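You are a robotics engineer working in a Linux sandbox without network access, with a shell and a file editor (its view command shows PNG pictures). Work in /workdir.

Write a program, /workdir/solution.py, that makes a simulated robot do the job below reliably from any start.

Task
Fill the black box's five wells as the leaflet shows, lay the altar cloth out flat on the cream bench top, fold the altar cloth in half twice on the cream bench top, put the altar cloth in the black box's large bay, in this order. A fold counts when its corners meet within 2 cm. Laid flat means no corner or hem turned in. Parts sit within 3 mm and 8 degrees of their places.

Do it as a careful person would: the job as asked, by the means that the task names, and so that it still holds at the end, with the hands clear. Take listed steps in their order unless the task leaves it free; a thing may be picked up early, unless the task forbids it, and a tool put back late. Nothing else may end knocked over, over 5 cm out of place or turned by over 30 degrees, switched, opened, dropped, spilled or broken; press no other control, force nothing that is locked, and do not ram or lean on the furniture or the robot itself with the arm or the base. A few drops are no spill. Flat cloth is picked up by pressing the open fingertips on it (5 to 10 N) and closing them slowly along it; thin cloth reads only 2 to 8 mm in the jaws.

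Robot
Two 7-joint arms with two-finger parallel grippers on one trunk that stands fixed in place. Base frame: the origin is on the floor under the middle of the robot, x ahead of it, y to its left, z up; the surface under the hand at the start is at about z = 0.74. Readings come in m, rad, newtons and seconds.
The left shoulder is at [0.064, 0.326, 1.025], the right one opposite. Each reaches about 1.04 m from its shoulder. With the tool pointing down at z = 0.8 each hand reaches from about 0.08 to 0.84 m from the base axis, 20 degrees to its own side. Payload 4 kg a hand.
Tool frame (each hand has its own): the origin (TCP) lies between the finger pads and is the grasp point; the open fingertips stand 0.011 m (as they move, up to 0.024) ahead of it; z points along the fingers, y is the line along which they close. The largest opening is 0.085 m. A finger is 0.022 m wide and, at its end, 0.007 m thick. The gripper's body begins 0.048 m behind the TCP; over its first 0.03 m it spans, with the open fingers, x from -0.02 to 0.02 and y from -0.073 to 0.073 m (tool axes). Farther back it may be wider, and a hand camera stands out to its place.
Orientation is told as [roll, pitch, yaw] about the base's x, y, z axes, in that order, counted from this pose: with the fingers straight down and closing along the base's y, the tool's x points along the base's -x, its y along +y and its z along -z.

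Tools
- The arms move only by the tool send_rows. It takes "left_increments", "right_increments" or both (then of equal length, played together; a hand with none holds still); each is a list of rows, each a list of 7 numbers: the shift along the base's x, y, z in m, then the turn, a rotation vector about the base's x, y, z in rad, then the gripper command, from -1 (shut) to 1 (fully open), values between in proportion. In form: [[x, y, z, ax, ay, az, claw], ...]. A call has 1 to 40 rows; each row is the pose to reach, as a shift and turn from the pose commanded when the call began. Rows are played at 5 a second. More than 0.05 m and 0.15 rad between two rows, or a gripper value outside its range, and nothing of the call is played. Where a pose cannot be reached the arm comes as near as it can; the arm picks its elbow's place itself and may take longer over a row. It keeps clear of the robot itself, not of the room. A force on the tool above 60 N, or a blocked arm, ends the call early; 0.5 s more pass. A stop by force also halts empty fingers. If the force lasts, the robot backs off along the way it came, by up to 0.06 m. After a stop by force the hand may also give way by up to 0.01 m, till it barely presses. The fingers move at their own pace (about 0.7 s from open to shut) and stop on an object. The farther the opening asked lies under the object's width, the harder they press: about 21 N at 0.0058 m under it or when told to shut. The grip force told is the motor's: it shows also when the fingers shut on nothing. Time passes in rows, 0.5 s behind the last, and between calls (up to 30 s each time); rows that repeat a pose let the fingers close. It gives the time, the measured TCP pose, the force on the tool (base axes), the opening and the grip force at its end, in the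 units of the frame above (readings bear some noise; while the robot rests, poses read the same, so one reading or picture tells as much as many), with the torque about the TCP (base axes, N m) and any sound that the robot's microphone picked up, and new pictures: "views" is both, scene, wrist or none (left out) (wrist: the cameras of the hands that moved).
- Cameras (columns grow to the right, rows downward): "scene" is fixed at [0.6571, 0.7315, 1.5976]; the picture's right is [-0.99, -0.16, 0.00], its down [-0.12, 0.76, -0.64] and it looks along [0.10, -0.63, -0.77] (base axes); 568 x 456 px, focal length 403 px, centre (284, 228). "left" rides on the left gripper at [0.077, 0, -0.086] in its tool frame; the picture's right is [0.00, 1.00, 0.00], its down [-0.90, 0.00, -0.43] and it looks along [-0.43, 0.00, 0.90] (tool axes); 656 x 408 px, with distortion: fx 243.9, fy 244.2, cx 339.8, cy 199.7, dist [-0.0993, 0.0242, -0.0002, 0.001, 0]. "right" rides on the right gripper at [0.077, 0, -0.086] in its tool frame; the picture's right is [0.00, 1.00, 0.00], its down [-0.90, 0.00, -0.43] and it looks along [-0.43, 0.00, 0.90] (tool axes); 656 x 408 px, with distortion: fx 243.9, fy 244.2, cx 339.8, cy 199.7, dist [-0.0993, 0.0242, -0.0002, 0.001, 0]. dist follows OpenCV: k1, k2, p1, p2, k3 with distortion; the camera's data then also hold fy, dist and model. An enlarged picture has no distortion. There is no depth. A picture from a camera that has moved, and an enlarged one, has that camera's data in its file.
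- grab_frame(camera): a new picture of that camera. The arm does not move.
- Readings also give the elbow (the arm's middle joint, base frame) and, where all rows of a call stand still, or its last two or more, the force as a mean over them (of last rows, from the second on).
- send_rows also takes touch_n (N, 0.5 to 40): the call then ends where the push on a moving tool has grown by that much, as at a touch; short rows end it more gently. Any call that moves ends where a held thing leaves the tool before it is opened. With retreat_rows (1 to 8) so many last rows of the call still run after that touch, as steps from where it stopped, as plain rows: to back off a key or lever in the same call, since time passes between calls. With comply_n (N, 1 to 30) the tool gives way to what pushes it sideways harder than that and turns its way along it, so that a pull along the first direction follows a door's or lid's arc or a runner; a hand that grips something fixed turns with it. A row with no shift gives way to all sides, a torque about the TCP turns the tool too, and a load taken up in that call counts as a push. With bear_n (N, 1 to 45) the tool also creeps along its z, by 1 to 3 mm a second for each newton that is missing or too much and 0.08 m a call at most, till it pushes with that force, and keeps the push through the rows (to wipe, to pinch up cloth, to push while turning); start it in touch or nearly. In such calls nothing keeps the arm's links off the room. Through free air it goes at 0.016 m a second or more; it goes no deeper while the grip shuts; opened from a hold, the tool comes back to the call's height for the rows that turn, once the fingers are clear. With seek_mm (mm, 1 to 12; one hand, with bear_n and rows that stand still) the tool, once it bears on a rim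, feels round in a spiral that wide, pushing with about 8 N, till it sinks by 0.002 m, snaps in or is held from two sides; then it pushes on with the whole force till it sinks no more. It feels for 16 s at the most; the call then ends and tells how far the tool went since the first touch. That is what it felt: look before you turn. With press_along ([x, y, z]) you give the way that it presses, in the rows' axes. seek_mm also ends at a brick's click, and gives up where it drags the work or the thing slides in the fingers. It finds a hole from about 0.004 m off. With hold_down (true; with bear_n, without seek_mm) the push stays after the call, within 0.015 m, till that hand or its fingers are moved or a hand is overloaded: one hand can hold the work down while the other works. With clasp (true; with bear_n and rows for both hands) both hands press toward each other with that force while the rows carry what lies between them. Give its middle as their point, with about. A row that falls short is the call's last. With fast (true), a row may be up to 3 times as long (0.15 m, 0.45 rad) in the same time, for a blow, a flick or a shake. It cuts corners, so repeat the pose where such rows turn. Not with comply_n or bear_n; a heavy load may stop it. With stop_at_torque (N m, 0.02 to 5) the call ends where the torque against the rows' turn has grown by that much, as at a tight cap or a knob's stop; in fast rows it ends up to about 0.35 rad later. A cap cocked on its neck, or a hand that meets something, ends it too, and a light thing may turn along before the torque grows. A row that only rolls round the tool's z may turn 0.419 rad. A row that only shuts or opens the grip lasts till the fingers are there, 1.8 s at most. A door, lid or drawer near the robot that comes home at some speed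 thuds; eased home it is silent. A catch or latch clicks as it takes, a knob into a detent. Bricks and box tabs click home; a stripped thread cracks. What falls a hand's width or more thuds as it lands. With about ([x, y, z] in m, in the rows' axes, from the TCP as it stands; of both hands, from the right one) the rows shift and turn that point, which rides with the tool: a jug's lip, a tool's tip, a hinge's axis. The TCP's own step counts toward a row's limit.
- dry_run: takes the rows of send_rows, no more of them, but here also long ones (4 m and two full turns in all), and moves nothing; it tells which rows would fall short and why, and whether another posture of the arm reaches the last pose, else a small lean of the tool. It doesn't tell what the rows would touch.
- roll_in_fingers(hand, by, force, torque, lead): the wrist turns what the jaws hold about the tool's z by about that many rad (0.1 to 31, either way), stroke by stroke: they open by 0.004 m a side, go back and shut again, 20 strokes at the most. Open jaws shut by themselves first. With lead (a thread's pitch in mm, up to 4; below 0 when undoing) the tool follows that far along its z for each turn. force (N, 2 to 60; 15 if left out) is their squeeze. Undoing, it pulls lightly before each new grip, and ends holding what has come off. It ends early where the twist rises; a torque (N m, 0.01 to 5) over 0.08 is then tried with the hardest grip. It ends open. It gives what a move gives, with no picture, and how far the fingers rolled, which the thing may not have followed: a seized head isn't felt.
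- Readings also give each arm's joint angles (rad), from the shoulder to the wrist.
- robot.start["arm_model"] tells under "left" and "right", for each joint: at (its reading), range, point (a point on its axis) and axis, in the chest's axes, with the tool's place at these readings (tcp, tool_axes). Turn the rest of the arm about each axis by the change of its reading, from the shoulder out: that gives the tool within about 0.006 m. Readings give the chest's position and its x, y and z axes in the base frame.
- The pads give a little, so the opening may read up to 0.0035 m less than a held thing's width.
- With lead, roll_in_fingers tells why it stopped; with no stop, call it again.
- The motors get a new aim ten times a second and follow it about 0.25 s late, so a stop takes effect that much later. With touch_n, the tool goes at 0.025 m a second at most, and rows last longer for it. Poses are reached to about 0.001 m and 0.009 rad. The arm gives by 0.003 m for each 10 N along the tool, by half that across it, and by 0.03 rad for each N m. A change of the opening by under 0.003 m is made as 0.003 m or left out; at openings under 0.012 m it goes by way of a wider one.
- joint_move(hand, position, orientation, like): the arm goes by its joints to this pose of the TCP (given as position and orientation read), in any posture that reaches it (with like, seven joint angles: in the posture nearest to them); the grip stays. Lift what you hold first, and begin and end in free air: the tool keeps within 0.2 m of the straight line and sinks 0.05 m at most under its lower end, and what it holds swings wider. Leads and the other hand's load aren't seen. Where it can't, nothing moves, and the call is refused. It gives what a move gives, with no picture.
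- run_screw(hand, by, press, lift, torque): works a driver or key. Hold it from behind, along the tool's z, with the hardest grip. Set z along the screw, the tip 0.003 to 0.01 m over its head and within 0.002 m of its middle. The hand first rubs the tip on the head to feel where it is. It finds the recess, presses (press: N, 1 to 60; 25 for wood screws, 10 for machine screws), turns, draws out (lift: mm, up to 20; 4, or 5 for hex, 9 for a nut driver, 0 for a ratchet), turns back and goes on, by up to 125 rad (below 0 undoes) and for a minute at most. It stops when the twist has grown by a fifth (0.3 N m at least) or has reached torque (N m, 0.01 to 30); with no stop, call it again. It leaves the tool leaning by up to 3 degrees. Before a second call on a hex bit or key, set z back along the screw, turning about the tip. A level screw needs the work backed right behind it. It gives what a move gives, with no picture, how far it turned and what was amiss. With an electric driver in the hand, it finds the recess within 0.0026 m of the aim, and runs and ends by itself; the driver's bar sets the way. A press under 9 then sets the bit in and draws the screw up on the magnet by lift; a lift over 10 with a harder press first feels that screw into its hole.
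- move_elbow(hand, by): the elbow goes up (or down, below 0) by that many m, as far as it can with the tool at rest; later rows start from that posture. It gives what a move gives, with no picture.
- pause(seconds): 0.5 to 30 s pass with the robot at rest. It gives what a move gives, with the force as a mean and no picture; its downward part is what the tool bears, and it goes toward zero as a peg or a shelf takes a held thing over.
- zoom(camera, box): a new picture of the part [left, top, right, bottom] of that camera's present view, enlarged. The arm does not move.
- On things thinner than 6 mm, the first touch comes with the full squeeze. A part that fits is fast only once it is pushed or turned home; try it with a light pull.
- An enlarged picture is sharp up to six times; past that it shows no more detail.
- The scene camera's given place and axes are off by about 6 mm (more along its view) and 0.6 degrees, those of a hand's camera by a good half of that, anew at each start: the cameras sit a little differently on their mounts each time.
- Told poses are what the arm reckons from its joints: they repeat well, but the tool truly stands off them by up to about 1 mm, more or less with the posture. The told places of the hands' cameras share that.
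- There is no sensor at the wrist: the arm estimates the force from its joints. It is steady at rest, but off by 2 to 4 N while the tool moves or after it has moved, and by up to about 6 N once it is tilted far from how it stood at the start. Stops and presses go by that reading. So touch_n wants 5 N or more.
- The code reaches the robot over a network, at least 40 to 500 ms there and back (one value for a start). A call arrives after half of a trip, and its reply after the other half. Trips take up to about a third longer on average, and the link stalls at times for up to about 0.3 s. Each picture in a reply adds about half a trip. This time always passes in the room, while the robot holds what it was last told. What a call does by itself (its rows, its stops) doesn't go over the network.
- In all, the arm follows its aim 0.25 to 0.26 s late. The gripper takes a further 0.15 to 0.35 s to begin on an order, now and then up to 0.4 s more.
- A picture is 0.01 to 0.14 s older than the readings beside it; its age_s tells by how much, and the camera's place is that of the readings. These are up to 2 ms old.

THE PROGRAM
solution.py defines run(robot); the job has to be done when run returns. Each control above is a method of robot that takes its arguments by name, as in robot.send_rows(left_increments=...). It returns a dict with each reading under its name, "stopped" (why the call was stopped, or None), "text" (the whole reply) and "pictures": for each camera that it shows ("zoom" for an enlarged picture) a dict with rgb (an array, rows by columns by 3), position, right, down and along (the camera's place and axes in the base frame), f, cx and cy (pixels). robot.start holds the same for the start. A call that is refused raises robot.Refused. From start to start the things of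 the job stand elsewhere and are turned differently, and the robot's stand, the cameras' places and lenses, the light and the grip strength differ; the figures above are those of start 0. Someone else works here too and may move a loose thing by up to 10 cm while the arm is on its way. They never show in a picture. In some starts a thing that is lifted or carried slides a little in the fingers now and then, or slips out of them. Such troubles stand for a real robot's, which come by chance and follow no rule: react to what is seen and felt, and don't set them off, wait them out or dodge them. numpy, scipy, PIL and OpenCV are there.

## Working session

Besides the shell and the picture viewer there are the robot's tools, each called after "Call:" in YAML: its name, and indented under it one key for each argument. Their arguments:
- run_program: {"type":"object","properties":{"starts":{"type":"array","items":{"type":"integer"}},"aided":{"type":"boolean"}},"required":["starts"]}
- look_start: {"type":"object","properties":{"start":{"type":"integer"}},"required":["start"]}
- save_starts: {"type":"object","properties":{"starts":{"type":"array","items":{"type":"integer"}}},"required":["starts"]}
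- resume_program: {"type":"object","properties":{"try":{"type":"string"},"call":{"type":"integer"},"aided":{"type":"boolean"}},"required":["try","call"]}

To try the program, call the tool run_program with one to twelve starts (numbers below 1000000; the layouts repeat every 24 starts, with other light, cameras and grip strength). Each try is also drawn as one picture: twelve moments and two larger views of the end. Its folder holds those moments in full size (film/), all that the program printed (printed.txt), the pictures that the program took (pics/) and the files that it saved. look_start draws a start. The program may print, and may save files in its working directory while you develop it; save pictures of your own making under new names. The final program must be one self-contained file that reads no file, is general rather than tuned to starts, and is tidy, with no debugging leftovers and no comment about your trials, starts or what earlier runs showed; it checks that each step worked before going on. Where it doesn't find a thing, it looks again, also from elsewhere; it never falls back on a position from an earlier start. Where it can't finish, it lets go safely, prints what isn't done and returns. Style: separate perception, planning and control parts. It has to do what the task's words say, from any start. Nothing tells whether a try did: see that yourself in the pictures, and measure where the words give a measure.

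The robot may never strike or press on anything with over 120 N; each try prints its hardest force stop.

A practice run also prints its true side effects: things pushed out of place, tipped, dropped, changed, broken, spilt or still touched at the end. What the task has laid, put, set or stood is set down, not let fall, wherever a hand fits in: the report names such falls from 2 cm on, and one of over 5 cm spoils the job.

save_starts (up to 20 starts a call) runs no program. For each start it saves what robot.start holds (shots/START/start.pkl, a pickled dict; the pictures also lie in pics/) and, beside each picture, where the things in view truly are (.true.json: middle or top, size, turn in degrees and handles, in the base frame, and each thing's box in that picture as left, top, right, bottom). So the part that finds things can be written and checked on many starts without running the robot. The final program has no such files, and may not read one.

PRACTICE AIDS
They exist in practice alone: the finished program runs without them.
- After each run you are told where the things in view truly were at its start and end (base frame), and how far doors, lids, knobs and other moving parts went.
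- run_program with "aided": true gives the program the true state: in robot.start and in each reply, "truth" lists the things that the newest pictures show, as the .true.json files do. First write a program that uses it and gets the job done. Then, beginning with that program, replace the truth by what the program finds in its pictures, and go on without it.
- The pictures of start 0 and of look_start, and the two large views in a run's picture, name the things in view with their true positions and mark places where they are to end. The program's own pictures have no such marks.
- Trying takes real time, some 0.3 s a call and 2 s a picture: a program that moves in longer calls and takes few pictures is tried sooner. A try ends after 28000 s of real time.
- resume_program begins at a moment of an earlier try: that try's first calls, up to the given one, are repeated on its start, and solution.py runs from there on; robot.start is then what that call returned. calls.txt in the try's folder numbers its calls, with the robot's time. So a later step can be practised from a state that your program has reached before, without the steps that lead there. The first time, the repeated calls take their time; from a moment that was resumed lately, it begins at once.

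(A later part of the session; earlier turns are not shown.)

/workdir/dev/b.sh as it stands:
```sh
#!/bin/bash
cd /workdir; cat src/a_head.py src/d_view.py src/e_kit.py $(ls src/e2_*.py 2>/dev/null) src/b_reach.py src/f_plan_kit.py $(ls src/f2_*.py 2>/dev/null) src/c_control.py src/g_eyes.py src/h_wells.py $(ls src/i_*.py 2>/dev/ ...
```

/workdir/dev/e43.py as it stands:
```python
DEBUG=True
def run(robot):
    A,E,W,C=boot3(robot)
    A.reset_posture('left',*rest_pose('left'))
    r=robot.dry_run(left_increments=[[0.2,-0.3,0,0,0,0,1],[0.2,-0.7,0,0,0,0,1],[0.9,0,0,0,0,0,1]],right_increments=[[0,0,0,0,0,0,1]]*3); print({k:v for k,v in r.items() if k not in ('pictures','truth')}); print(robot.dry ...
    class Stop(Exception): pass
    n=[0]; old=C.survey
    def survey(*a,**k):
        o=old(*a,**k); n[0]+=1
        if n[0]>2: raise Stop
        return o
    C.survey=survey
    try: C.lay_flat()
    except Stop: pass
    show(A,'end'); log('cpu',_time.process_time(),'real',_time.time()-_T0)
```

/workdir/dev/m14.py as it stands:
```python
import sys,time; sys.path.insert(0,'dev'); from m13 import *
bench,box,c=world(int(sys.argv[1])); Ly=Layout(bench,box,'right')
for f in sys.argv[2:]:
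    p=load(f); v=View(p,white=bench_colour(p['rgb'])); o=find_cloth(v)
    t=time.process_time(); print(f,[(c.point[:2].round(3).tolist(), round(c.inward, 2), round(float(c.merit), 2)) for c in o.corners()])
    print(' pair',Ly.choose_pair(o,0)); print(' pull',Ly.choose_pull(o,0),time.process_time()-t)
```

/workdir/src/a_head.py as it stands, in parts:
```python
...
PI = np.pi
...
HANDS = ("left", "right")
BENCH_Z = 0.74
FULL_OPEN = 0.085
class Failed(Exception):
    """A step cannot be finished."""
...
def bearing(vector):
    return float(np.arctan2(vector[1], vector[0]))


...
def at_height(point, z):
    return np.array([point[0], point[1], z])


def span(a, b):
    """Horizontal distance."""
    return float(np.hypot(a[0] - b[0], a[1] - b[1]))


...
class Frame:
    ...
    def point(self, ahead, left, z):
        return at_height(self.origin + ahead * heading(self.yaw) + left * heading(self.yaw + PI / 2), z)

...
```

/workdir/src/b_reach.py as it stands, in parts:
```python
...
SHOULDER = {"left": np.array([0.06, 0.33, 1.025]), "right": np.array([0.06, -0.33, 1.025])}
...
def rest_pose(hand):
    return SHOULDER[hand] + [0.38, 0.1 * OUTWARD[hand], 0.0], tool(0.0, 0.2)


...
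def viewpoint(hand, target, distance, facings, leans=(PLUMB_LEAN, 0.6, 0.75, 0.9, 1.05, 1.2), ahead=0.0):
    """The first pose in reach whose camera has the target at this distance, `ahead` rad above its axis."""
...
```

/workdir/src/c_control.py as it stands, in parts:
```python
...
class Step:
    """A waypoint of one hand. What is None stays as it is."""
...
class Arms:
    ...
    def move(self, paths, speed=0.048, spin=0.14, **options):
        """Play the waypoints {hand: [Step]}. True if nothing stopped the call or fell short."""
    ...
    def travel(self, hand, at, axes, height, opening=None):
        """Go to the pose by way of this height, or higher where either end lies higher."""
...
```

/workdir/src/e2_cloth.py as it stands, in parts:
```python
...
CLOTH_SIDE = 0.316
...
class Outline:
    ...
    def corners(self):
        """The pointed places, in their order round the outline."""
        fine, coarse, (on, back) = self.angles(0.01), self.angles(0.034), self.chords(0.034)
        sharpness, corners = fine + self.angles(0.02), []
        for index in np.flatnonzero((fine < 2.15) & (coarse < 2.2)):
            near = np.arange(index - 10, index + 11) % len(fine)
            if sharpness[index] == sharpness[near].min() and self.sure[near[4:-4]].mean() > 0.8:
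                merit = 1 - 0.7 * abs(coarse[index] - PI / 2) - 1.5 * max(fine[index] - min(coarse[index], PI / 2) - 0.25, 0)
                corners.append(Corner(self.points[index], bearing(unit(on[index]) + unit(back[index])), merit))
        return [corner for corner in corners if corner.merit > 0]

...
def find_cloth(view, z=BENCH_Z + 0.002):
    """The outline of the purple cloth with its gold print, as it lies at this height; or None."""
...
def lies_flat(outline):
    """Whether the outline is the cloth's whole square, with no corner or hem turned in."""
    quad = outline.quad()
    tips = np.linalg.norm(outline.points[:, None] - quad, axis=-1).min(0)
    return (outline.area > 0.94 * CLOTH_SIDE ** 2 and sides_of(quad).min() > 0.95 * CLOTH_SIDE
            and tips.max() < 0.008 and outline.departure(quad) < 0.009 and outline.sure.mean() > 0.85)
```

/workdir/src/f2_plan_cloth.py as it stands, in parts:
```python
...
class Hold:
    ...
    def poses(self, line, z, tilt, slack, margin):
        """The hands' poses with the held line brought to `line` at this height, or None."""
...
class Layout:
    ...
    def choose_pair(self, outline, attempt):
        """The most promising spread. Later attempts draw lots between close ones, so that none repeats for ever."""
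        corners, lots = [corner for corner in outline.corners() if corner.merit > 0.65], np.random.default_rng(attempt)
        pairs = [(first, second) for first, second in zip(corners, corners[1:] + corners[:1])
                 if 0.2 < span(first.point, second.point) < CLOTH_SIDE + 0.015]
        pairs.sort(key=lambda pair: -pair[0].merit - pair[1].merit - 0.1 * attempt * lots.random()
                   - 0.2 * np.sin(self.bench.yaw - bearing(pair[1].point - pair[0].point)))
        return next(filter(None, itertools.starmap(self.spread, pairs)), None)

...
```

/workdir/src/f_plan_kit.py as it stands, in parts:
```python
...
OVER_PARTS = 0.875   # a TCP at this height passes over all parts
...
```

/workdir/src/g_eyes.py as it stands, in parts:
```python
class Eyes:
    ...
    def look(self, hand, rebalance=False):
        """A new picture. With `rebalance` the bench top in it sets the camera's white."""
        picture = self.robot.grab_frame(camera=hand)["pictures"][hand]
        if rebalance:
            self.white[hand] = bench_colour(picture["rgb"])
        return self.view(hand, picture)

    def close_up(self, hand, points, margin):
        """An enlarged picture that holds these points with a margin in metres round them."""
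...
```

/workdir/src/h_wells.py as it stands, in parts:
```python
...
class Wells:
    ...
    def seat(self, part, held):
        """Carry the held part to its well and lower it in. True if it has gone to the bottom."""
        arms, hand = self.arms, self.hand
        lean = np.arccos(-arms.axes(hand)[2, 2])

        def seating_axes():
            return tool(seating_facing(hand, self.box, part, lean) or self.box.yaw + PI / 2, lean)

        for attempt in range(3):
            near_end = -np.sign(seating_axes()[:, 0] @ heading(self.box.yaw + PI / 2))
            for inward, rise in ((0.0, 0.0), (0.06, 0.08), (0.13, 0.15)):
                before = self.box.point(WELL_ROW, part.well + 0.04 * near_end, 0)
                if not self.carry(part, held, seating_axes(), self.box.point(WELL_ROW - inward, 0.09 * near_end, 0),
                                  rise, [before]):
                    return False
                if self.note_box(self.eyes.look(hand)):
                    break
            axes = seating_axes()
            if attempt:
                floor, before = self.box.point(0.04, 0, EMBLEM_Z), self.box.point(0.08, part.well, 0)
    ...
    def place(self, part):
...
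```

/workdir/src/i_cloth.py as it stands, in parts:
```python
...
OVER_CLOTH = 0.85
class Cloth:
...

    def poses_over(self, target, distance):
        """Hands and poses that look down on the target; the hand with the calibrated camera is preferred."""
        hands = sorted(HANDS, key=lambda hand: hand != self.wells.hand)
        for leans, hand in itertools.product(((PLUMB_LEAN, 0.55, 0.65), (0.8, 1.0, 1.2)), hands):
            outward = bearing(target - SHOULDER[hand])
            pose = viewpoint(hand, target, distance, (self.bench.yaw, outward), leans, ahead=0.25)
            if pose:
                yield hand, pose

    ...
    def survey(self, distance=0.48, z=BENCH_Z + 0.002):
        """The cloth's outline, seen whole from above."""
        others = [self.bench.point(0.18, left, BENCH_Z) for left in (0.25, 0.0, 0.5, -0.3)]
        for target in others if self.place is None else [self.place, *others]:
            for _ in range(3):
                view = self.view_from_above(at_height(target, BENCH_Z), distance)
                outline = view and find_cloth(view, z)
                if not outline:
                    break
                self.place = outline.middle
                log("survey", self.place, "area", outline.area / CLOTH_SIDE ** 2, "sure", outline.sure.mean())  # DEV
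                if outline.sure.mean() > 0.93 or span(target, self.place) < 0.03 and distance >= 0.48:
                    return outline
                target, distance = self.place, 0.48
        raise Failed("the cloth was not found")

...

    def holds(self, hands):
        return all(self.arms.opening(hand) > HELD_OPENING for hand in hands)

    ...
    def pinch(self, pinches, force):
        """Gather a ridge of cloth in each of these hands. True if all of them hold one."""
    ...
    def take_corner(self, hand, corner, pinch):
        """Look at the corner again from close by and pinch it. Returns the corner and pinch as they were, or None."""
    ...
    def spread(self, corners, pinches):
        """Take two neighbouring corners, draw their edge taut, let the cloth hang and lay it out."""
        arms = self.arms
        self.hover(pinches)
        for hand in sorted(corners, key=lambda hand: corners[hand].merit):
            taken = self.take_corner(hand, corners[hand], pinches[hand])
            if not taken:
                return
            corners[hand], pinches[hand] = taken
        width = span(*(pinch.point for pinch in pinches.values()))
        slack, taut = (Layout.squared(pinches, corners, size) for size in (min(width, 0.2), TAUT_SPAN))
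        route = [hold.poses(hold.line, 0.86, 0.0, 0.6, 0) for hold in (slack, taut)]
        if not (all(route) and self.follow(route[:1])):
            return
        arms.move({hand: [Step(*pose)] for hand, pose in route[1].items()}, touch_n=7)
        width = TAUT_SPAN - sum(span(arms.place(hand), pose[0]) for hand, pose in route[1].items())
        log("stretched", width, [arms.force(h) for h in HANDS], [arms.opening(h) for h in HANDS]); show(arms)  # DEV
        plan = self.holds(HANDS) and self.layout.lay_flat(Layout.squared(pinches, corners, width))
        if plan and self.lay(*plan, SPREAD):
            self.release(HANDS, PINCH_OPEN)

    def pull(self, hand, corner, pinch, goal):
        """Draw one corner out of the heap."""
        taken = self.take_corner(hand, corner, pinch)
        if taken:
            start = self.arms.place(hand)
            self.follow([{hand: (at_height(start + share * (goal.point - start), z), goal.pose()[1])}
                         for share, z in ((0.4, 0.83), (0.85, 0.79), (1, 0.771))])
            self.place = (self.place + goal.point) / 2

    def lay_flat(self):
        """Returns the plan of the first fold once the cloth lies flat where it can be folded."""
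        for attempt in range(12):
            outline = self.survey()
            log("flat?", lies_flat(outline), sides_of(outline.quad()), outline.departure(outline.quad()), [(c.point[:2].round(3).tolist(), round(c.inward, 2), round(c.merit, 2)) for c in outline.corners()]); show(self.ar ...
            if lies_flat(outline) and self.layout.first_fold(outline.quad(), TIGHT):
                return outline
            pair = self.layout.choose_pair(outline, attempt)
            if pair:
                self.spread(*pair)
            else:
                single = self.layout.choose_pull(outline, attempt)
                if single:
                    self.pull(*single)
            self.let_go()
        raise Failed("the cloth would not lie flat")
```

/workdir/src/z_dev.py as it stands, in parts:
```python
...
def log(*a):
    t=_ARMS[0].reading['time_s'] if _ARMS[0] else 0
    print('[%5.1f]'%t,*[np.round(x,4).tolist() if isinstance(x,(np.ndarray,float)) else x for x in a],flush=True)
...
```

```bash
cd /workdir && cut -c1-900 runs/043_start3/printed.txt | sed 's/np.float64//g' | head -60; cat runs/043_start3/calls.txt | tail -n +82 | tr '\n' ';'; python3 dev/m12.py 3 'runs/043_start3/pics/1*_[lr]*' | cut -c1-150
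```

```text
{'stopped': None, 'text': 'left hand would fall short: row 2, 3 (row 2: joint 4 at its end (1 is at the shoulder); short by 0.171 m and 0.0 rad; no clear posture reaches the last pose from here)', 'left hand would fall short': 'row 2, 3 (row 2: joint 4 at its end (1 is at the shoulder); short by 0.171 m and 0.0 rad; no clear posture reaches the last pose from here)'}
every row is in reach
[140.8] survey [0.7353, 0.3369, 0.742] area 0.3098 sure 1.0
[140.8] flat? False [1.6872, 1.4603, 0.1397, 0.1864] 0.0691 [([0.631, 0.422], -0.68, (0.38)), ([0.648, 0.28], 1.37, (0.71)), ([0.703, 0.231], 0.83, (0.98)), ([0.846, 0.304], 3.0, (0.61)), ([0.844, 0.378], -2.72, (0.35))]
[140.8]  open 0.33 top 0.812 (0.628 0.423 0.742) (0.646 0.276 0.741) (0.698 0.228 0.741) (0.849 0.380 0.741) 01:148 02:207 03:225 12:71 13:228 23:214
[143.4] stop None ['left hand out of reach, approached as far as the arm can: row 6 (row 6: the arm would meet the other arm; short by 0.019 m and 0.035 rad)']
[143.4] corner left Corner(point=array([0.70267135, 0.23089647, 0.742     ]), inward=0.8290755719517017, merit=(0.979132365696797)) Corner(point=array([0.69818225, 0.2324708 , 0.742     ]), inward=0.8279971511095151, merit=(0.9664268888735856))
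[145.1] stop None ['left hand out of reach, approached as far as the arm can: row 1 (row 1: the arm would meet the other arm; short by 0.047 m and 0.087 rad)']
[148.1] released open 0.33 top 0.812 (0.628 0.423 0.742) (0.646 0.276 0.741) (0.698 0.228 0.741) (0.849 0.380 0.741) 01:148 02:207 03:225 12:71 13:228 23:214
[152.1] stop None ['left hand out of reach, approached as far as the arm can: row 2 (row 2: the arm would meet the other arm; short by 0.02 m and 0.035 rad)']
[152.1] corner left Corner(point=array([0.69818225, 0.2324708 , 0.742     ]), inward=0.8279971511095151, merit=(0.9664268888735856)) Corner(point=array([0.69904602, 0.23229118, 0.742     ]), inward=0.8325529717919167, merit=(0.9699293603769791))
[153.8] stop None ['left hand out of reach, approached as far as the arm can: row 1 (row 1: the arm would meet the other arm; short by 0.045 m and 0.07 rad)']
[156.3] released open 0.33 top 0.812 (0.628 0.423 0.742) (0.646 0.276 0.741) (0.698 0.228 0.741) (0.849 0.380 0.741) 01:148 02:207 03:225 12:71 13:228 23:214
[157.9] stop None ['left hand out of reach, approached as far as the arm can: row 2 (row 2: the arm would meet the other arm; short by 0.039 m and 0.052 rad)']
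[157.9] corner left Corner(point=array([0.69904602, 0.23229118, 0.742     ]), inward=0.8325529717919167, merit=(0.9699293603769791)) Corner(point=array([0.69804321, 0.23323354, 0.742     ]), inward=0.8005977588406014, merit=(0.9591016208140603))
[159.6] stop None ['left hand out of reach, approached as far as the arm can: row 1 (row 1: the arm would meet the other arm; short by 0.041 m and 0.035 rad)']
[161.3] released open 0.33 top 0.812 (0.628 0.423 0.742) (0.646 0.276 0.741) (0.698 0.228 0.741) (0.849 0.380 0.741) 01:148 02:207 03:225 12:71 13:228 23:214
[163.2] survey [0.735, 0.3376, 0.742] area 0.3099 sure 1.0
[163.2] flat? False [1.9108, 1.6812, 0.1384, 0.1914] 0.0719 [([0.631, 0.421], -0.66, (0.22)), ([0.648, 0.28], 1.39, (0.91)), ([0.702, 0.231], 0.82, (0.96)), ([0.847, 0.306], 3.03, (0.65)), ([0.845, 0.376], -2.77, (0.56))]
[163.2]  open 0.33 top 0.812 (0.628 0.423 0.742) (0.646 0.276 0.741) (0.698 0.228 0.741) (0.849 0.380 0.741) 01:148 02:207 03:225 12:71 13:228 23:214
[166.4] stop None ['left hand out of reach, approached as far as the arm can: row 11 (row 11: the arm would meet the other arm; short by 0.016 m and 0.07 rad)']
[166.4] corner left Corner(point=array([0.64795815, 0.27969699, 0.742     ]), inward=1.392633946039252, merit=(0.9132322589686992)) Corner(point=array([0.64476405, 0.27895239, 0.742     ]), inward=1.3870638548466627, merit=(0.5868184805126031))
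[168.1] stop None ['left hand out of reach, approached as far as the arm can: row 1 (row 1: the arm would meet the other arm; short by 0.035 m and 0.105 rad)']
[170.2] stop None ['left hand out of reach, approached as far as the arm can: row 4 (row 4: the arm would meet the other arm; short by 0.023 m and 0.0 rad)']
[170.2] released open 0.33 top 0.812 (0.628 0.423 0.742) (0.646 0.276 0.741) (0.698 0.228 0.741) (0.849 0.380 0.741) 01:148 02:207 03:225 12:71 13:228 23:214
[171.8] stop None ['left hand out of reach, approached as far as the arm can: row 2 (row 2: the arm would meet the other arm; short by 0.024 m and 0.105 rad)']
[171.8] corner left Corner(point=array([0.64476405, 0.27895239, 0.742     ]), inward=1.3870638548466627, merit=(0.5868184805126031)) Corner(point=array([0.64531315, 0.27921022, 0.742     ]), inward=1.3961155496593722, merit=(0.48500703573614223))
[173.5] stop None ['left hand out of reach, approached as far as the arm can: row 1 (row 1: the arm would meet the other arm; short by 0.039 m and 0.105 rad)']
[175.6] stop None ['left hand out of reach, approached as far as the arm can: row 4 (row 4: the arm would meet the other arm; short by 0.034 m and 0.0 rad)']
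[175.6] released open 0.33 top 0.812 (0.628 0.423 0.742) (0.646 0.276 0.741) (0.698 0.228 0.741) (0.849 0.380 0.741) 01:148 02:207 03:225 12:71 13:228 23:214
[177.2] stop None ['left hand out of reach, approached as far as the arm can: row 2 (row 2: the arm would meet the other arm; short by 0.024 m and 0.105 rad)']
[177.2] corner left Corner(point=array([0.64531315, 0.27921022, 0.742     ]), inward=1.3961155496593722, merit=(0.48500703573614223)) Corner(point=array([0.64676964, 0.27840359, 0.742     ]), inward=1.4303972805800762, merit=(0.6216056748776927))
[178.9] stop None ['left hand out of reach, approached as far as the arm can: row 1 (row 1: the arm would meet the other arm; short by 0.039 m and 0.105 rad)']
[181.2] stop None ['left hand out of reach, approached as far as the arm can: row 4 (row 4: the arm would meet the other arm; short by 0.035 m and 0.0 rad)']
[181.2] released open 0.33 top 0.812 (0.628 0.423 0.742) (0.646 0.276 0.741) (0.698 0.228 0.741) (0.849 0.380 0.741) 01:148 02:207 03:225 12:71 13:228 23:214
[184.8] survey [0.735, 0.3374, 0.742] area 0.3107 sure 0.9976
[184.8] end open 0.33 top 0.812 (0.628 0.423 0.742) (0.646 0.276 0.741) (0.698 0.228 0.741) (0.849 0.380 0.741) 01:148 02:207 03:225 12:71 13:228 23:214
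[184.8] cpu 1.4911 real 87.4487
82 134.4 s grab_frame;83 137.1 s joint_move;84 137.3 s dry_run;85 137.5 s dry_run;86 140.8 s send_rows;87 141.0 s grab_frame;88 143.4 s send_rows;89 143.6 s grab_frame;90 145.1 s send_rows;91 148.1 s send_rows;92 152.1 s send_rows;93 152.3 s grab_frame;94 153.8 s send_rows;95 156.3 s send_rows;96 157.9 s send_rows;97 158.1 s grab_frame;98 159.6 s send_rows;99 161.3 s send_rows;100 163.2 s send_rows;101 163.3 s grab_frame;102 166.4 s send_rows;103 166.6 s grab_frame;104 168.1 s send_rows;105 170.2 s send_rows;106 171.8 s send_rows;107 172.0 s grab_frame;108 173.5 s send_rows;109 175.6 s send_rows;110 177.2 s send_rows;111 177.4 s grab_frame;112 178.9 s send_rows;113 181.2 s send_rows;114 184.8 s send_rows;115 185.0 s grab_frame;runs/043_start3/pics/103_left.png area 0.11 sides [0.58  0.757 0.179 0.082] dep 0.0388 sure 0.70 False [[0.63, 0.422], [0.229, 0.842], [0.695, 0.245],
runs/043_start3/pics/109_right.png area 0.31 sides [1.285 1.06  0.141 0.187] dep 0.0677 sure 1.00 False [[0.631, 0.411], [1.359, -0.648], [0.818, 0.26
runs/043_start3/pics/112_left.png area 0.30 sides [0.191 0.453 0.171 0.214] dep 0.1022 sure 0.94 False [[0.623, 0.418], [0.452, 0.504], [0.838, 0.267]
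runs/043_start3/pics/117_left.png area 0.30 sides [0.135 0.12  0.218 0.258] dep 0.0398 sure 1.00 False [[0.712, 0.176], [0.817, 0.262], [0.841, 0.379]
runs/043_start3/pics/121_left.png area 0.30 sides [0.131 0.125 0.217 0.271] dep 0.0400 sure 1.00 False [[0.716, 0.163], [0.806, 0.258], [0.841, 0.378]
runs/043_start3/pics/126_right.png area 0.31 sides [12.373 12.142  0.138  0.19 ] dep 0.0749 sure 1.00 False [[0.631, 0.411], [8.266, -9.324], [0.82, 0
runs/043_start3/pics/128_left.png area 0.30 sides [0.297 0.156 0.162 0.119] dep 0.0584 sure 0.98 False [[0.622, 0.421], [0.754, 0.155], [0.837, 0.288]
runs/043_start3/pics/133_left.png area 0.30 sides [4.137 3.896 0.163 0.124] dep 0.0768 sure 1.00 False [[0.626, 0.421], [3.262, -2.768], [0.828, 0.275
runs/043_start3/pics/137_left.png area 0.30 sides [5.707 5.466 0.175 0.107] dep 0.0759 sure 1.00 False [[0.626, 0.42], [4.229, -4.006], [0.827, 0.272]
runs/043_start3/pics/142_right.png area 0.31 sides [0.468 0.263 0.148 0.17 ] dep 0.0564 sure 1.00 False [[0.63, 0.412], [0.852, 0.0], [0.814, 0.26], [
```

```bash
cd /workdir && python3 - <<'E'
p='/workdir/src/i_cloth.py'; s=open(p).read()
old=s[s.index('    def poses_over'):s.index('    def holds(')]
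new='''    def bring(self, poses, height):
        """Bring these open hands to their poses by way of this height, and the other hand out of their way."""
        arms = self.arms

        def path(hand):
            here = arms.place(hand)
            return [Step(at_height(here, max(here[2], height))), Step(*poses.get(hand, rest_pose(hand)), FULL_OPEN)]

        return (arms.move({hand: path(hand) for hand in HANDS})
                or all(arms.move({hand: path(hand)}) for hand in sorted(HANDS, key=lambda hand: hand in poses)))

    def view_from_above(self, target, distance, precise):
        """A picture by the nearer hand, or by the hand with the calibrated camera if it is to be precise."""
        hands = [self.wells.hand] if precise else sorted(HANDS, key=lambda hand: span(target, SHOULDER[hand]))
        for hand in hands:
            facings = self.bench.yaw, bearing(target - SHOULDER[hand])
            pose = viewpoint(hand, target, distance, facings, ahead=0.25)
            if pose:
                self.bring({hand: pose}, OVER_PARTS)
                return self.eyes.look(hand, rebalance=True)
        return None

    def survey(self, precise, distance=0.48, z=BENCH_Z + 0.002):
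        """The cloth's outline, seen whole from above."""
        others = [self.bench.point(0.18, left, BENCH_Z) for left in (0.25, 0.0, 0.5, -0.3)]
        for target in others if self.place is None else [self.place, *others]:
            for _ in range(3):
                view = self.view_from_above(at_height(target, BENCH_Z), distance, precise)
                outline = view and find_cloth(view, z)
                if not outline:
                    break
                self.place = outline.middle
                log("survey", self.place, "area", outline.area / CLOTH_SIDE ** 2, "sure", outline.sure.mean())  # DEV
                if outline.sure.mean() > 0.93 or span(target, self.place) < 0.03 and distance >= 0.48:
                    return outline
                target, distance = self.place, 0.48
        raise Failed("the cloth was not found")

    # ---- handling

    def hover(self, pinches):
        return self.bring({hand: pinch.pose(OVER_CLOTH) for hand, pinch in pinches.items()}, OVER_CLOTH)

'''
s=s.replace(old,new)
s=s.replace('''        for _ in range(3):
            self.hover({hand: pinch})
            outline = find_cloth''','''        for attempt in range(3):
            if attempt:
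                self.arms.travel(hand, *pinch.pose(OVER_CLOTH), OVER_CLOTH, FULL_OPEN)
            outline = find_cloth''')
s=s.replace('''        taken = self.take_corner(hand, corner, pinch)
        if taken:
            start''','''        if self.hover({hand: pinch}) and self.take_corner(hand, corner, pinch):
            start''')
s=s.replace('''        self.hover(pinches)
        for hand in sorted(corners''','''        if not self.hover(pinches):
            return
        for hand in sorted(corners''')
s=s.replace('''        for attempt in range(12):
            outline = self.survey()
''','''        pair = None
        for attempt in range(12):
            outline = self.survey(precise=bool(pair))
            if not pair and lies_flat(outline):
                outline = self.survey(precise=True)
''')
open(p,'w').write(s)
p='/workdir/dev/e43.py'; s=open(p).read()
s='\n'.join(l for l in s.split('\n') if 'dry_run' not in l); open(p,'w').write(s)
E
dev/b.sh e43
cat > dev/o.sh <<'E'
#!/bin/bash
# o.sh RUN [from-line]: print the log
cd /workdir; f=$(ls -d runs/$1* | tail -1); sed 's/np.float64//g; s/array//g' $f/printed.txt | tail -n +${2:-1} | cut -c1-${3:-260}
E
chmod +x dev/o.sh
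```

```text
(no output)
```

Call:
resume_program:
  try: "040_start3"
  call: 79
  aided: true

```text
start 3: the program ran to its end; ended at 187 s after 26 calls; force stops 0; side effects: none; picture: runs/044_start3/film.png
truly, at the start (base frame, m): altar kit box middle [0.769, -0.378, 0.757], turned -93.0 degrees; votive candle middle [0.592, -0.322, 0.769], turned -90.0 degrees; moon oil bottle middle [0.654, -0.118, 0.779], turned -130.0 degrees; rose salt jar middle [0.582, -0.438, 0.771], turned -107.0 degrees; jade point middle [0.616, -0.261, 0.776], turned -88.0 degrees; incense tube middle [0.617, -0.381, 0.772], turned -115.0 degrees; altar cloth middle [0.727, 0.349, 0.761], its own corners [[0.628, 0.423, 0.742], [0.646, 0.276, 0.741], [0.698, 0.228, 0.741], [0.849, 0.38, 0.741]], 33% lying open; cream bench top top [0.9, 0.05, 0.74], turned -180.0 degrees; black box's large bay top [0.77, -0.352, 0.744], turned 177.0 degrees
truly, at the end (base frame, m): altar kit box middle [0.769, -0.377, 0.757], turned -93.0 degrees; votive candle middle [0.844, -0.486, 0.781], turned -90.0 degrees; moon oil bottle middle [0.802, -0.483, 0.791], turned -128.0 degrees; rose salt jar middle [0.761, -0.481, 0.783], turned -107.0 degrees; jade point middle [0.721, -0.479, 0.788], turned -63.0 degrees; incense tube middle [0.681, -0.477, 0.784], turned -115.0 degrees; altar cloth middle [0.672, 0.363, 0.747], its own corners [[0.671, 0.578, 0.741], [0.564, 0.402, 0.741], [0.596, 0.154, 0.75], [0.854, 0.33, 0.741]], 66% lying open; cream bench top top [0.9, 0.05, 0.74], turned -180.0 degrees; black box's large bay top [0.771, -0.351, 0.744], turned 177.0 degrees
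y [0.7328, 0.3342, 0.742] area 0.2922 sure 1.0
[139.6] flat? False [0.1794, 0.0878, 0.2175, 0.3108] 0.0437 [([0.84, 0.379], -2.66, np.float64(0.47)), ([0.629, 0.42], -0.71, np.float64(0.9)), ([0.645, 0.281], 1.35, np.float64(0.58)), ([0.699, 0.233], 0.8, np.float64(0.94)), ([0.842, 0.303], 2.97, np.float64(0.53))]
[139.6]  open 0.33 top 0.812 (0.628 0.423 0.742) (0.646 0.276 0.741) (0.698 0.228 0.741) (0.849 0.380 0.741) 01:148 02:207 03:225 12:71 13:228 23:214
[142.5] corner left Corner(point=array([0.69915487, 0.23319893, 0.742     ]), inward=0.8041074816379897, merit=np.float64(0.9402537655209833)) Corner(point=array([0.7001107 , 0.23003004, 0.742     ]), inward=0.8281220277765241, merit=np.float64(0.9682998487209522))
[154.9] pinch {'left': [0.002, 0.0002, 0.0022, 0.0027, np.float64(8.4)]}
[156.2] pinched [0.0027]
[156.2]  open 0.31 top 0.812 (0.628 0.424 0.742) (0.645 0.276 0.741) (0.708 0.236 0.774) (0.868 0.352 0.741) 01:149 02:207 03:251 12:82 13:236 23:200
[161.9] released open 0.64 top 0.778 (0.666 0.449 0.741) (0.561 0.298 0.741) (0.567 0.060 0.753) (0.842 0.189 0.741) 01:184 02:402 03:314 12:238 13:301 23:304
[164.8] survey [0.6806, 0.2448, 0.742] area 0.5738 sure 1.0
[164.8] flat? False [0.2891, 0.2961, 0.3043, 0.2628] 0.1151 [([0.662, 0.442], -1.56, np.float64(1.0)), ([0.563, 0.3], -0.02, np.float64(0.57)), ([0.57, 0.064], 0.9, np.float64(0.6)), ([0.832, 0.192], 2.81, np.float64(0.76))]
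[164.8]  open 0.64 top 0.778 (0.666 0.449 0.741) (0.561 0.298 0.741) (0.567 0.060 0.753) (0.842 0.189 0.741) 01:184 02:402 03:314 12:238 13:301 23:304
[168.9] corner left Corner(point=array([0.66201175, 0.44189807, 0.742     ]), inward=-1.5615769274166185, merit=np.float64(0.9995673441662621)) Corner(point=array([0.66539004, 0.44617469, 0.742     ]), inward=-1.55542519839645, merit=np.float64(0.9532017225413235))
[177.0] pinch {'left': [0.0018, 0.0003, 0.0024, 0.0027, np.float64(9.1)]}
[178.3] pinched [0.0027]
[178.3]  open 0.62 top 0.778 (0.650 0.442 0.755) (0.561 0.298 0.741) (0.574 0.055 0.744) (0.846 0.213 0.741) 01:170 02:395 03:302 12:243 13:297 23:315
[182.8] released open 0.66 top 0.781 (0.671 0.578 0.741) (0.564 0.402 0.741) (0.596 0.154 0.750) (0.854 0.330 0.741) 01:206 02:431 03:308 12:250 13:299 23:312
[186.7] survey [0.6864, 0.3499, 0.742] area 0.5891 sure 0.9963
[186.7] end open 0.66 top 0.781 (0.671 0.578 0.741) (0.564 0.402 0.741) (0.596 0.154 0.750) (0.854 0.330 0.741) 01:206 02:431 03:308 12:250 13:299 23:312
[186.7] cpu 1.5645 real 170.4052
```

```bash
cd /workdir && dev/o.sh 044; cat runs/044_start3/calls.txt | tail -n +82 | tr '\n' ';'; rm -f runs/044_start3/pics/10[0-3]*.png; python3 dev/m12.py 3 'runs/044_start3/pics/1*_[lr]*' >/dev/null
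```

```text
[139.6] survey [0.7328, 0.3342, 0.742] area 0.2922 sure 1.0
[139.6] flat? False [0.1794, 0.0878, 0.2175, 0.3108] 0.0437 [([0.84, 0.379], -2.66, (0.47)), ([0.629, 0.42], -0.71, (0.9)), ([0.645, 0.281], 1.35, (0.58)), ([0.699, 0.233], 0.8, (0.94)), ([0.842, 0.303], 2.97, (0.53))]
[139.6]  open 0.33 top 0.812 (0.628 0.423 0.742) (0.646 0.276 0.741) (0.698 0.228 0.741) (0.849 0.380 0.741) 01:148 02:207 03:225 12:71 13:228 23:214
[142.5] corner left Corner(point=([0.69915487, 0.23319893, 0.742     ]), inward=0.8041074816379897, merit=(0.9402537655209833)) Corner(point=([0.7001107 , 0.23003004, 0.742     ]), inward=0.8281220277765241, merit=(0.9682998487209522))
[154.9] pinch {'left': [0.002, 0.0002, 0.0022, 0.0027, (8.4)]}
[156.2] pinched [0.0027]
[156.2]  open 0.31 top 0.812 (0.628 0.424 0.742) (0.645 0.276 0.741) (0.708 0.236 0.774) (0.868 0.352 0.741) 01:149 02:207 03:251 12:82 13:236 23:200
[161.9] released open 0.64 top 0.778 (0.666 0.449 0.741) (0.561 0.298 0.741) (0.567 0.060 0.753) (0.842 0.189 0.741) 01:184 02:402 03:314 12:238 13:301 23:304
[164.8] survey [0.6806, 0.2448, 0.742] area 0.5738 sure 1.0
[164.8] flat? False [0.2891, 0.2961, 0.3043, 0.2628] 0.1151 [([0.662, 0.442], -1.56, (1.0)), ([0.563, 0.3], -0.02, (0.57)), ([0.57, 0.064], 0.9, (0.6)), ([0.832, 0.192], 2.81, (0.76))]
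[164.8]  open 0.64 top 0.778 (0.666 0.449 0.741) (0.561 0.298 0.741) (0.567 0.060 0.753) (0.842 0.189 0.741) 01:184 02:402 03:314 12:238 13:301 23:304
[168.9] corner left Corner(point=([0.66201175, 0.44189807, 0.742     ]), inward=-1.5615769274166185, merit=(0.9995673441662621)) Corner(point=([0.66539004, 0.44617469, 0.742     ]), inward=-1.55542519839645, merit=(0.9532017225413235))
[177.0] pinch {'left': [0.0018, 0.0003, 0.0024, 0.0027, (9.1)]}
[178.3] pinched [0.0027]
[178.3]  open 0.62 top 0.778 (0.650 0.442 0.755) (0.561 0.298 0.741) (0.574 0.055 0.744) (0.846 0.213 0.741) 01:170 02:395 03:302 12:243 13:297 23:315
[182.8] released open 0.66 top 0.781 (0.671 0.578 0.741) (0.564 0.402 0.741) (0.596 0.154 0.750) (0.854 0.330 0.741) 01:206 02:431 03:308 12:250 13:299 23:312
[186.7] survey [0.6864, 0.3499, 0.742] area 0.5891 sure 0.9963
[186.7] end open 0.66 top 0.781 (0.671 0.578 0.741) (0.564 0.402 0.741) (0.596 0.154 0.750) (0.854 0.330 0.741) 01:206 02:431 03:308 12:250 13:299 23:312
[186.7] cpu 1.5645 real 170.4052
82 134.4 s grab_frame;83 137.1 s joint_move;84 139.6 s send_rows;85 139.8 s grab_frame;86 142.5 s send_rows;87 142.6 s grab_frame;88 145.3 s send_rows;89 146.7 s send_rows;90 154.9 s send_rows;91 156.2 s send_rows;92 158.9 s send_rows;93 161.9 s send_rows;94 164.8 s send_rows;95 165.0 s grab_frame;96 168.9 s send_rows;97 169.1 s grab_frame;98 171.3 s send_rows;99 172.6 s send_rows;100 177.0 s send_rows;101 178.3 s send_rows;102 180.5 s send_rows;103 182.8 s send_rows;104 186.7 s send_rows;105 186.9 s grab_frame;
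```

View /workdir/tmp/a.png

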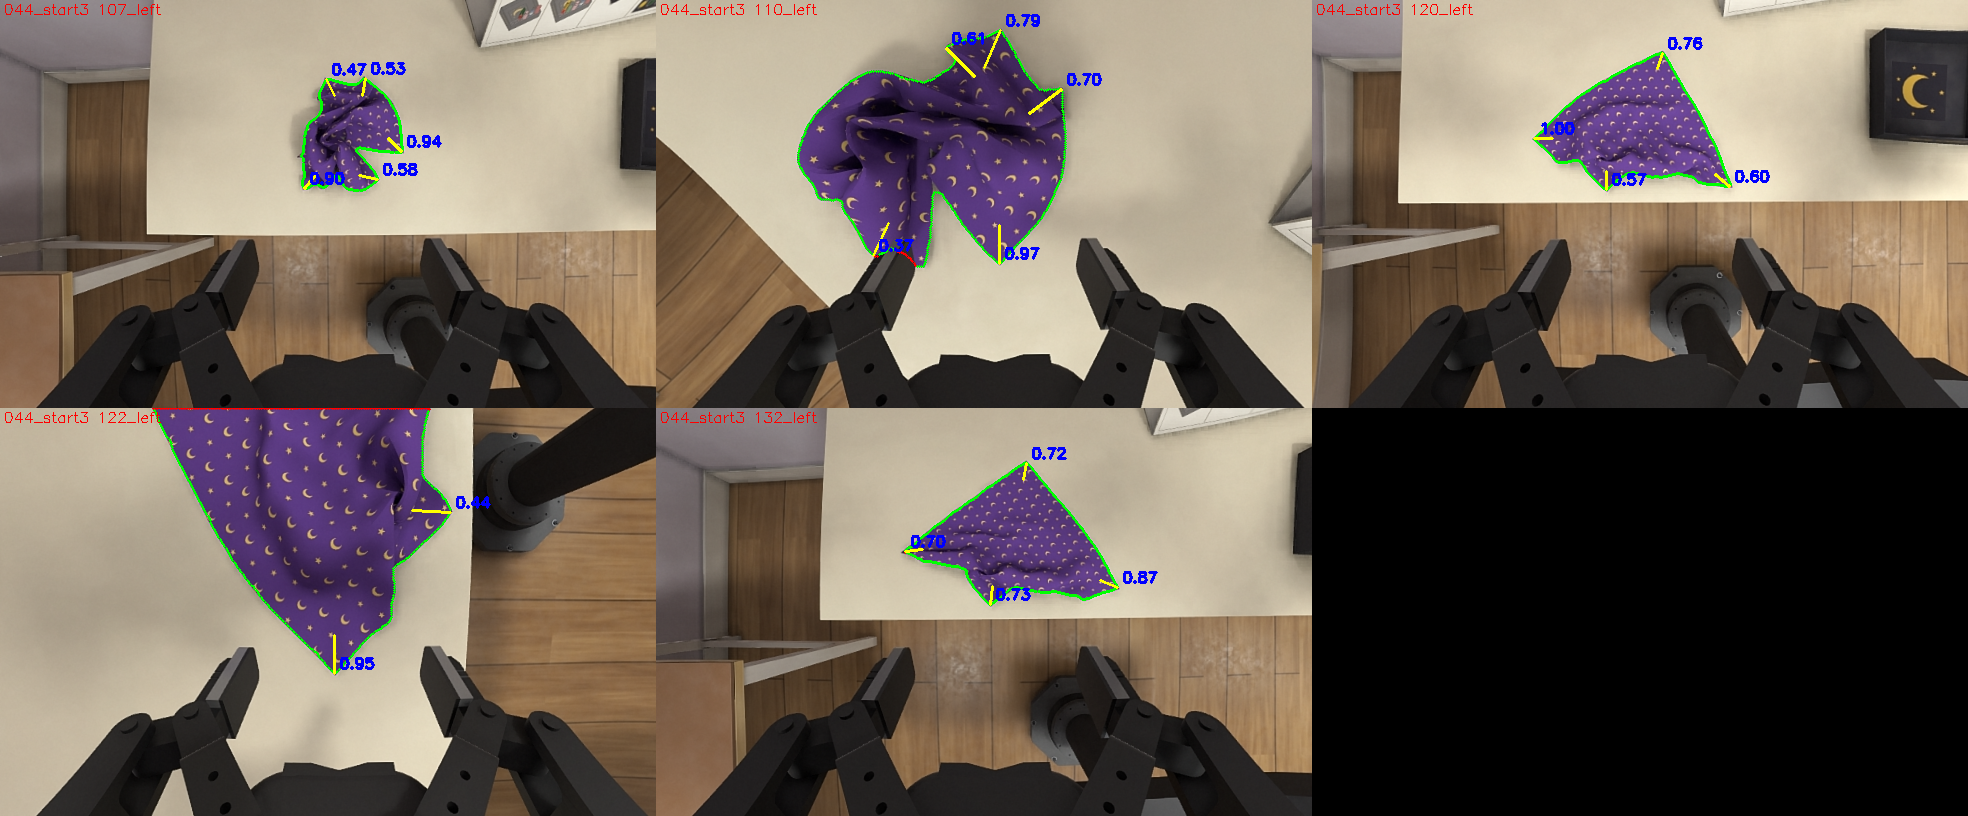

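```bash
cd /workdir && python3 - <<'E'
p='/workdir/src/i_cloth.py'; s=open(p).read()
old=s[s.index('    def view_from_above'):s.index('    # ---- handling')]
new='''    def look_down(self, target, distance, z, precise):
        """The outline as the nearer hand sees it, or the hand with the calibrated camera if it is to be precise."""
        hands = [self.wells.hand] if precise else sorted(HANDS, key=lambda hand: span(target, SHOULDER[hand]))
        for hand in hands:
            facings = self.bench.yaw, bearing(target - SHOULDER[hand])
            pose = viewpoint(hand, target, distance, facings, ahead=0.25)
            if pose:
                self.bring({hand: pose}, OVER_PARTS)
                outline = find_cloth(self.eyes.look(hand, rebalance=True), z)
                return outline and find_cloth(self.eyes.close_up(hand, outline.points, 0.025), z)
        return None

    def survey(self, precise, distance=0.48, z=BENCH_Z + 0.002):
        """The cloth's outline, seen whole from above."""
        others = [self.bench.point(0.18, left, BENCH_Z) for left in (0.25, 0.0, 0.5, -0.3)]
        for target in others if self.place is None else [self.place, *others]:
            for _ in range(3):
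                outline = self.look_down(at_height(target, BENCH_Z), distance, z, precise)
                if not outline:
                    break
                self.place = outline.middle
                log("survey", self.place, "area", outline.area / CLOTH_SIDE ** 2, "sure", outline.sure.mean())  # DEV
                if outline.sure.mean() > 0.93 or span(target, self.place) < 0.03 and distance >= 0.48:
                    return outline
                target, distance = self.place, 0.48
        raise Failed("the cloth was not found")

'''
s=s.replace(old,new); open(p,'w').write(s)
p='/workdir/src/e2_cloth.py'; s=open(p).read()
s=s.replace('''                merit = 1 - 0.7 * abs(coarse[index] - PI / 2) - 1.5 * max(fine[index] - min(coarse[index], PI / 2) - 0.25, 0)
''','''                blunt, rounded = coarse[index] - PI / 2, fine[index] - min(coarse[index], PI / 2)
                merit = 1 - max(0.8 * blunt, -0.3 * blunt) - 1.2 * max(rounded - 0.25, 0)
''')
open(p,'w').write(s)
p='/workdir/src/f2_plan_cloth.py'; s=open(p).read()
s=s.replace("if corner.merit > 0.65]","if corner.merit > 0.5]").replace("if 0.2 < span(first.point, second.point) < CLOTH_SIDE + 0.015]","if 0.19 < span(first.point, second.point) < CLOTH_SIDE + 0.015 and outline.area > 0.4 * CLOTH_SIDE ** 2]")
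open(p,'w').write(s)
E
python3 dev/m14.py 3 runs/044_start3/pics/120_left runs/044_start3/pics/132_left runs/042_start3/pics/161_right | sed 's/np.float64//g; s/array//g' | cut -c1-420; dev/b.sh e43
```

```text
runs/044_start3/pics/120_left [([0.662, 0.442], -1.56, 1.0), ([0.563, 0.3], -0.02, 0.61), ([0.57, 0.064], 0.9, 0.78), ([0.832, 0.192], 2.81, 0.78)]
 pair ({'left': Corner(point=([0.56255388, 0.29951853, 0.742     ]), inward=-0.021586130281871844, merit=(0.6054545927988666)), 'right': Corner(point=([0.56953468, 0.06391363, 0.742     ]), inward=0.8957036982010197, merit=(0.7824905963738075))}, {'left': Pinch(point=([0.59754572, 0.29876307, 0.742     ]), facing=-0.021586130281872062, lean=(0.35)), 'right': Pinch(point=([0.59140862, 0.09123635, 0.742     ]), facing=
 pull ('left', Corner(point=([0.66201175, 0.44189807, 0.742     ]), inward=-1.5615769274166185, merit=(0.9998145760712552)), Pinch(point=([0.66233442, 0.40689956, 0.742     ]), facing=-1.5615769274166185, lean=(0.35)), Pinch(point=([0.68, 0.54, 0.74]), facing=-1.5686964208973146, lean=(0.35))) 0.48597046
runs/044_start3/pics/132_left [([0.669, 0.568], -1.46, 0.87), ([0.566, 0.403], -0.08, 0.74), ([0.599, 0.157], 1.2, 0.94), ([0.844, 0.332], 2.96, 0.74)]
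 pair ({'left': Corner(point=([0.56619652, 0.40279341, 0.742     ]), inward=-0.07554608687264122, merit=(0.7443228625136626)), 'right': Corner(point=([0.59877174, 0.15742601, 0.742     ]), inward=1.1993972775697643, merit=(0.9358761652353128))}, {'left': Pinch(point=([0.60109669, 0.40015181, 0.742     ]), facing=-0.0755460868726412, lean=(0.35)), 'right': Pinch(point=([0.61147392, 0.19003973, 0.742     ]), facing=1.1
 pull ('left', Corner(point=([0.59877174, 0.15742601, 0.742     ]), inward=1.1993972775697643, merit=(0.9358761652353128)), Pinch(point=([0.61147392, 0.19003973, 0.742     ]), facing=1.1993972775697639, lean=(0.35)), Pinch(point=([0.59, 0.06, 0.74]), facing=1.2497983193146087, lean=(0.35))) 0.47411183600000006
runs/042_start3/pics/161_right [([0.853, 0.579], -1.84, 0.87), ([0.636, 0.42], -0.32, 0.69), ([0.652, 0.294], 1.13, 0.81), ([0.895, 0.293], 2.09, 0.97)]
 pair None
 pull ('left', Corner(point=([0.89482702, 0.2927227 , 0.742     ]), inward=2.0850532489168216, merit=(0.9694883437807591)), Pinch(point=([0.87761094, 0.32319574, 0.742     ]), facing=-0.5565394046729715, lean=(0.6)), Pinch(point=([0.86, 0.12, 0.74]), facing=-0.8444826429057581, lean=(0.6))) 0.030843782000000042
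```

Call:
resume_program:
  try: "040_start3"
  call: 79
  aided: true

```text
start 3: the program ran to its end; ended at 218 s after 41 calls; force stops 0; side effects: none; picture: runs/045_start3/film.png
truly, at the start (base frame, m): altar kit box middle [0.769, -0.378, 0.757], turned -93.0 degrees; votive candle middle [0.592, -0.322, 0.769], turned -90.0 degrees; moon oil bottle middle [0.654, -0.118, 0.779], turned -130.0 degrees; rose salt jar middle [0.582, -0.438, 0.771], turned -107.0 degrees; jade point middle [0.616, -0.261, 0.776], turned -88.0 degrees; incense tube middle [0.617, -0.381, 0.772], turned -115.0 degrees; altar cloth middle [0.727, 0.349, 0.761], its own corners [[0.628, 0.423, 0.742], [0.646, 0.276, 0.741], [0.698, 0.228, 0.741], [0.849, 0.38, 0.741]], 33% lying open; cream bench top top [0.9, 0.05, 0.74], turned -180.0 degrees; black box's large bay top [0.77, -0.352, 0.744], turned 177.0 degrees
truly, at the end (base frame, m): altar kit box middle [0.769, -0.377, 0.757], turned -93.0 degrees; votive candle middle [0.844, -0.486, 0.781], turned -90.0 degrees; moon oil bottle middle [0.802, -0.483, 0.791], turned -128.0 degrees; rose salt jar middle [0.761, -0.481, 0.783], turned -107.0 degrees; jade point middle [0.721, -0.479, 0.788], turned -63.0 degrees; incense tube middle [0.681, -0.477, 0.784], turned -115.0 degrees; altar cloth middle [0.707, 0.007, 0.745], its own corners [[0.854, 0.165, 0.741], [0.559, 0.152, 0.741], [0.558, -0.139, 0.765], [0.834, -0.077, 0.741]], 86% lying open; cream bench top top [0.9, 0.05, 0.74], turned -180.0 degrees; black box's large bay top [0.771, -0.351, 0.744], turned 177.0 degrees
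8 0.741) 01:185 02:390 03:312 12:226 13:306 23:307
[165.0] survey [0.6768, 0.2431, 0.742] area 0.592 sure 1.0
[165.0] flat? False [0.2836, 0.3024, 0.3006, 0.2641] 0.1134 [([0.658, 0.441], -1.5, np.float64(0.96)), ([0.552, 0.295], 0.02, np.float64(0.93)), ([0.559, 0.067], 0.94, np.float64(0.92)), ([0.834, 0.191], 2.82, np.float64(0.94))]
[165.0]  open 0.64 top 0.779 (0.662 0.444 0.742) (0.553 0.295 0.741) (0.557 0.069 0.755) (0.840 0.188 0.741) 01:185 02:390 03:312 12:226 13:306 23:307
[170.0] corner right Corner(point=array([0.55860171, 0.06722921, 0.742     ]), inward=0.9433888186787107, merit=np.float64(0.9237665586664222)) Corner(point=array([0.55860124, 0.06668981, 0.742     ]), inward=0.9006767504503188, merit=np.float64(0.9158508092476131))
[181.4] pinch {'right': [0.0026, -0.0006, 0.003, 0.0027, np.float64(9.3)]}
[182.7] pinched [0.0027]
[182.7]  open 0.61 top 0.778 (0.666 0.445 0.741) (0.553 0.295 0.741) (0.563 0.069 0.776) (0.834 0.181 0.741) 01:188 02:391 03:313 12:229 13:303 23:295
[182.7] corner left Corner(point=array([0.55188445, 0.29519077, 0.742     ]), inward=0.01648626134836166, merit=np.float64(0.9329813864058941)) Corner(point=array([0.55494958, 0.29566426, 0.742     ]), inward=0.010763227155379812, merit=np.float64(0.7448512202630632))
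[194.1] pinch {'left': [0.0006, -0.0026, 0.0024, 0.0027, np.float64(8.5)]}
[195.3] pinched [0.0023]
[195.3]  open 0.61 top 0.777 (0.668 0.446 0.741) (0.554 0.297 0.756) (0.563 0.069 0.776) (0.834 0.181 0.741) 01:188 02:393 03:313 12:229 13:303 23:295
[199.4] stretched 0.2372 [array([-0.1, -5.5,  2.9]), array([1.4, 5.3, 0.4])] [0.0035, 0.0027]
[199.4]  open 0.56 top 0.865 (0.676 0.428 0.741) (0.573 0.342 0.841) (0.557 0.055 0.865) (0.807 0.143 0.741) 01:167 02:411 03:314 12:288 13:323 23:293
[204.2] hang open 0.17 top 1.072 (0.935 0.128 0.778) (0.886 0.145 1.042) (0.875 -0.139 1.064) (0.915 -0.090 0.805) 01:269 02:396 03:221 12:285 13:335 23:267
[208.7] laid open 0.82 top 0.776 (0.854 0.165 0.741) (0.563 0.144 0.750) (0.566 -0.141 0.776) (0.834 -0.077 0.741) 01:292 02:422 03:243 12:286 13:350 23:278
[213.8] released open 0.86 top 0.772 (0.854 0.165 0.741) (0.559 0.152 0.741) (0.558 -0.139 0.765) (0.834 -0.077 0.741) 01:295 02:425 03:243 12:292 13:358 23:284
[217.0] survey [0.7125, 0.0134, 0.742] area 0.8403 sure 0.9983
[217.0] end open 0.86 top 0.772 (0.854 0.165 0.741) (0.559 0.152 0.741) (0.558 -0.139 0.765) (0.834 -0.077 0.741) 01:295 02:425 03:243 12:292 13:358 23:284
[217.0] cpu 3.8566 real 327.5919
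```

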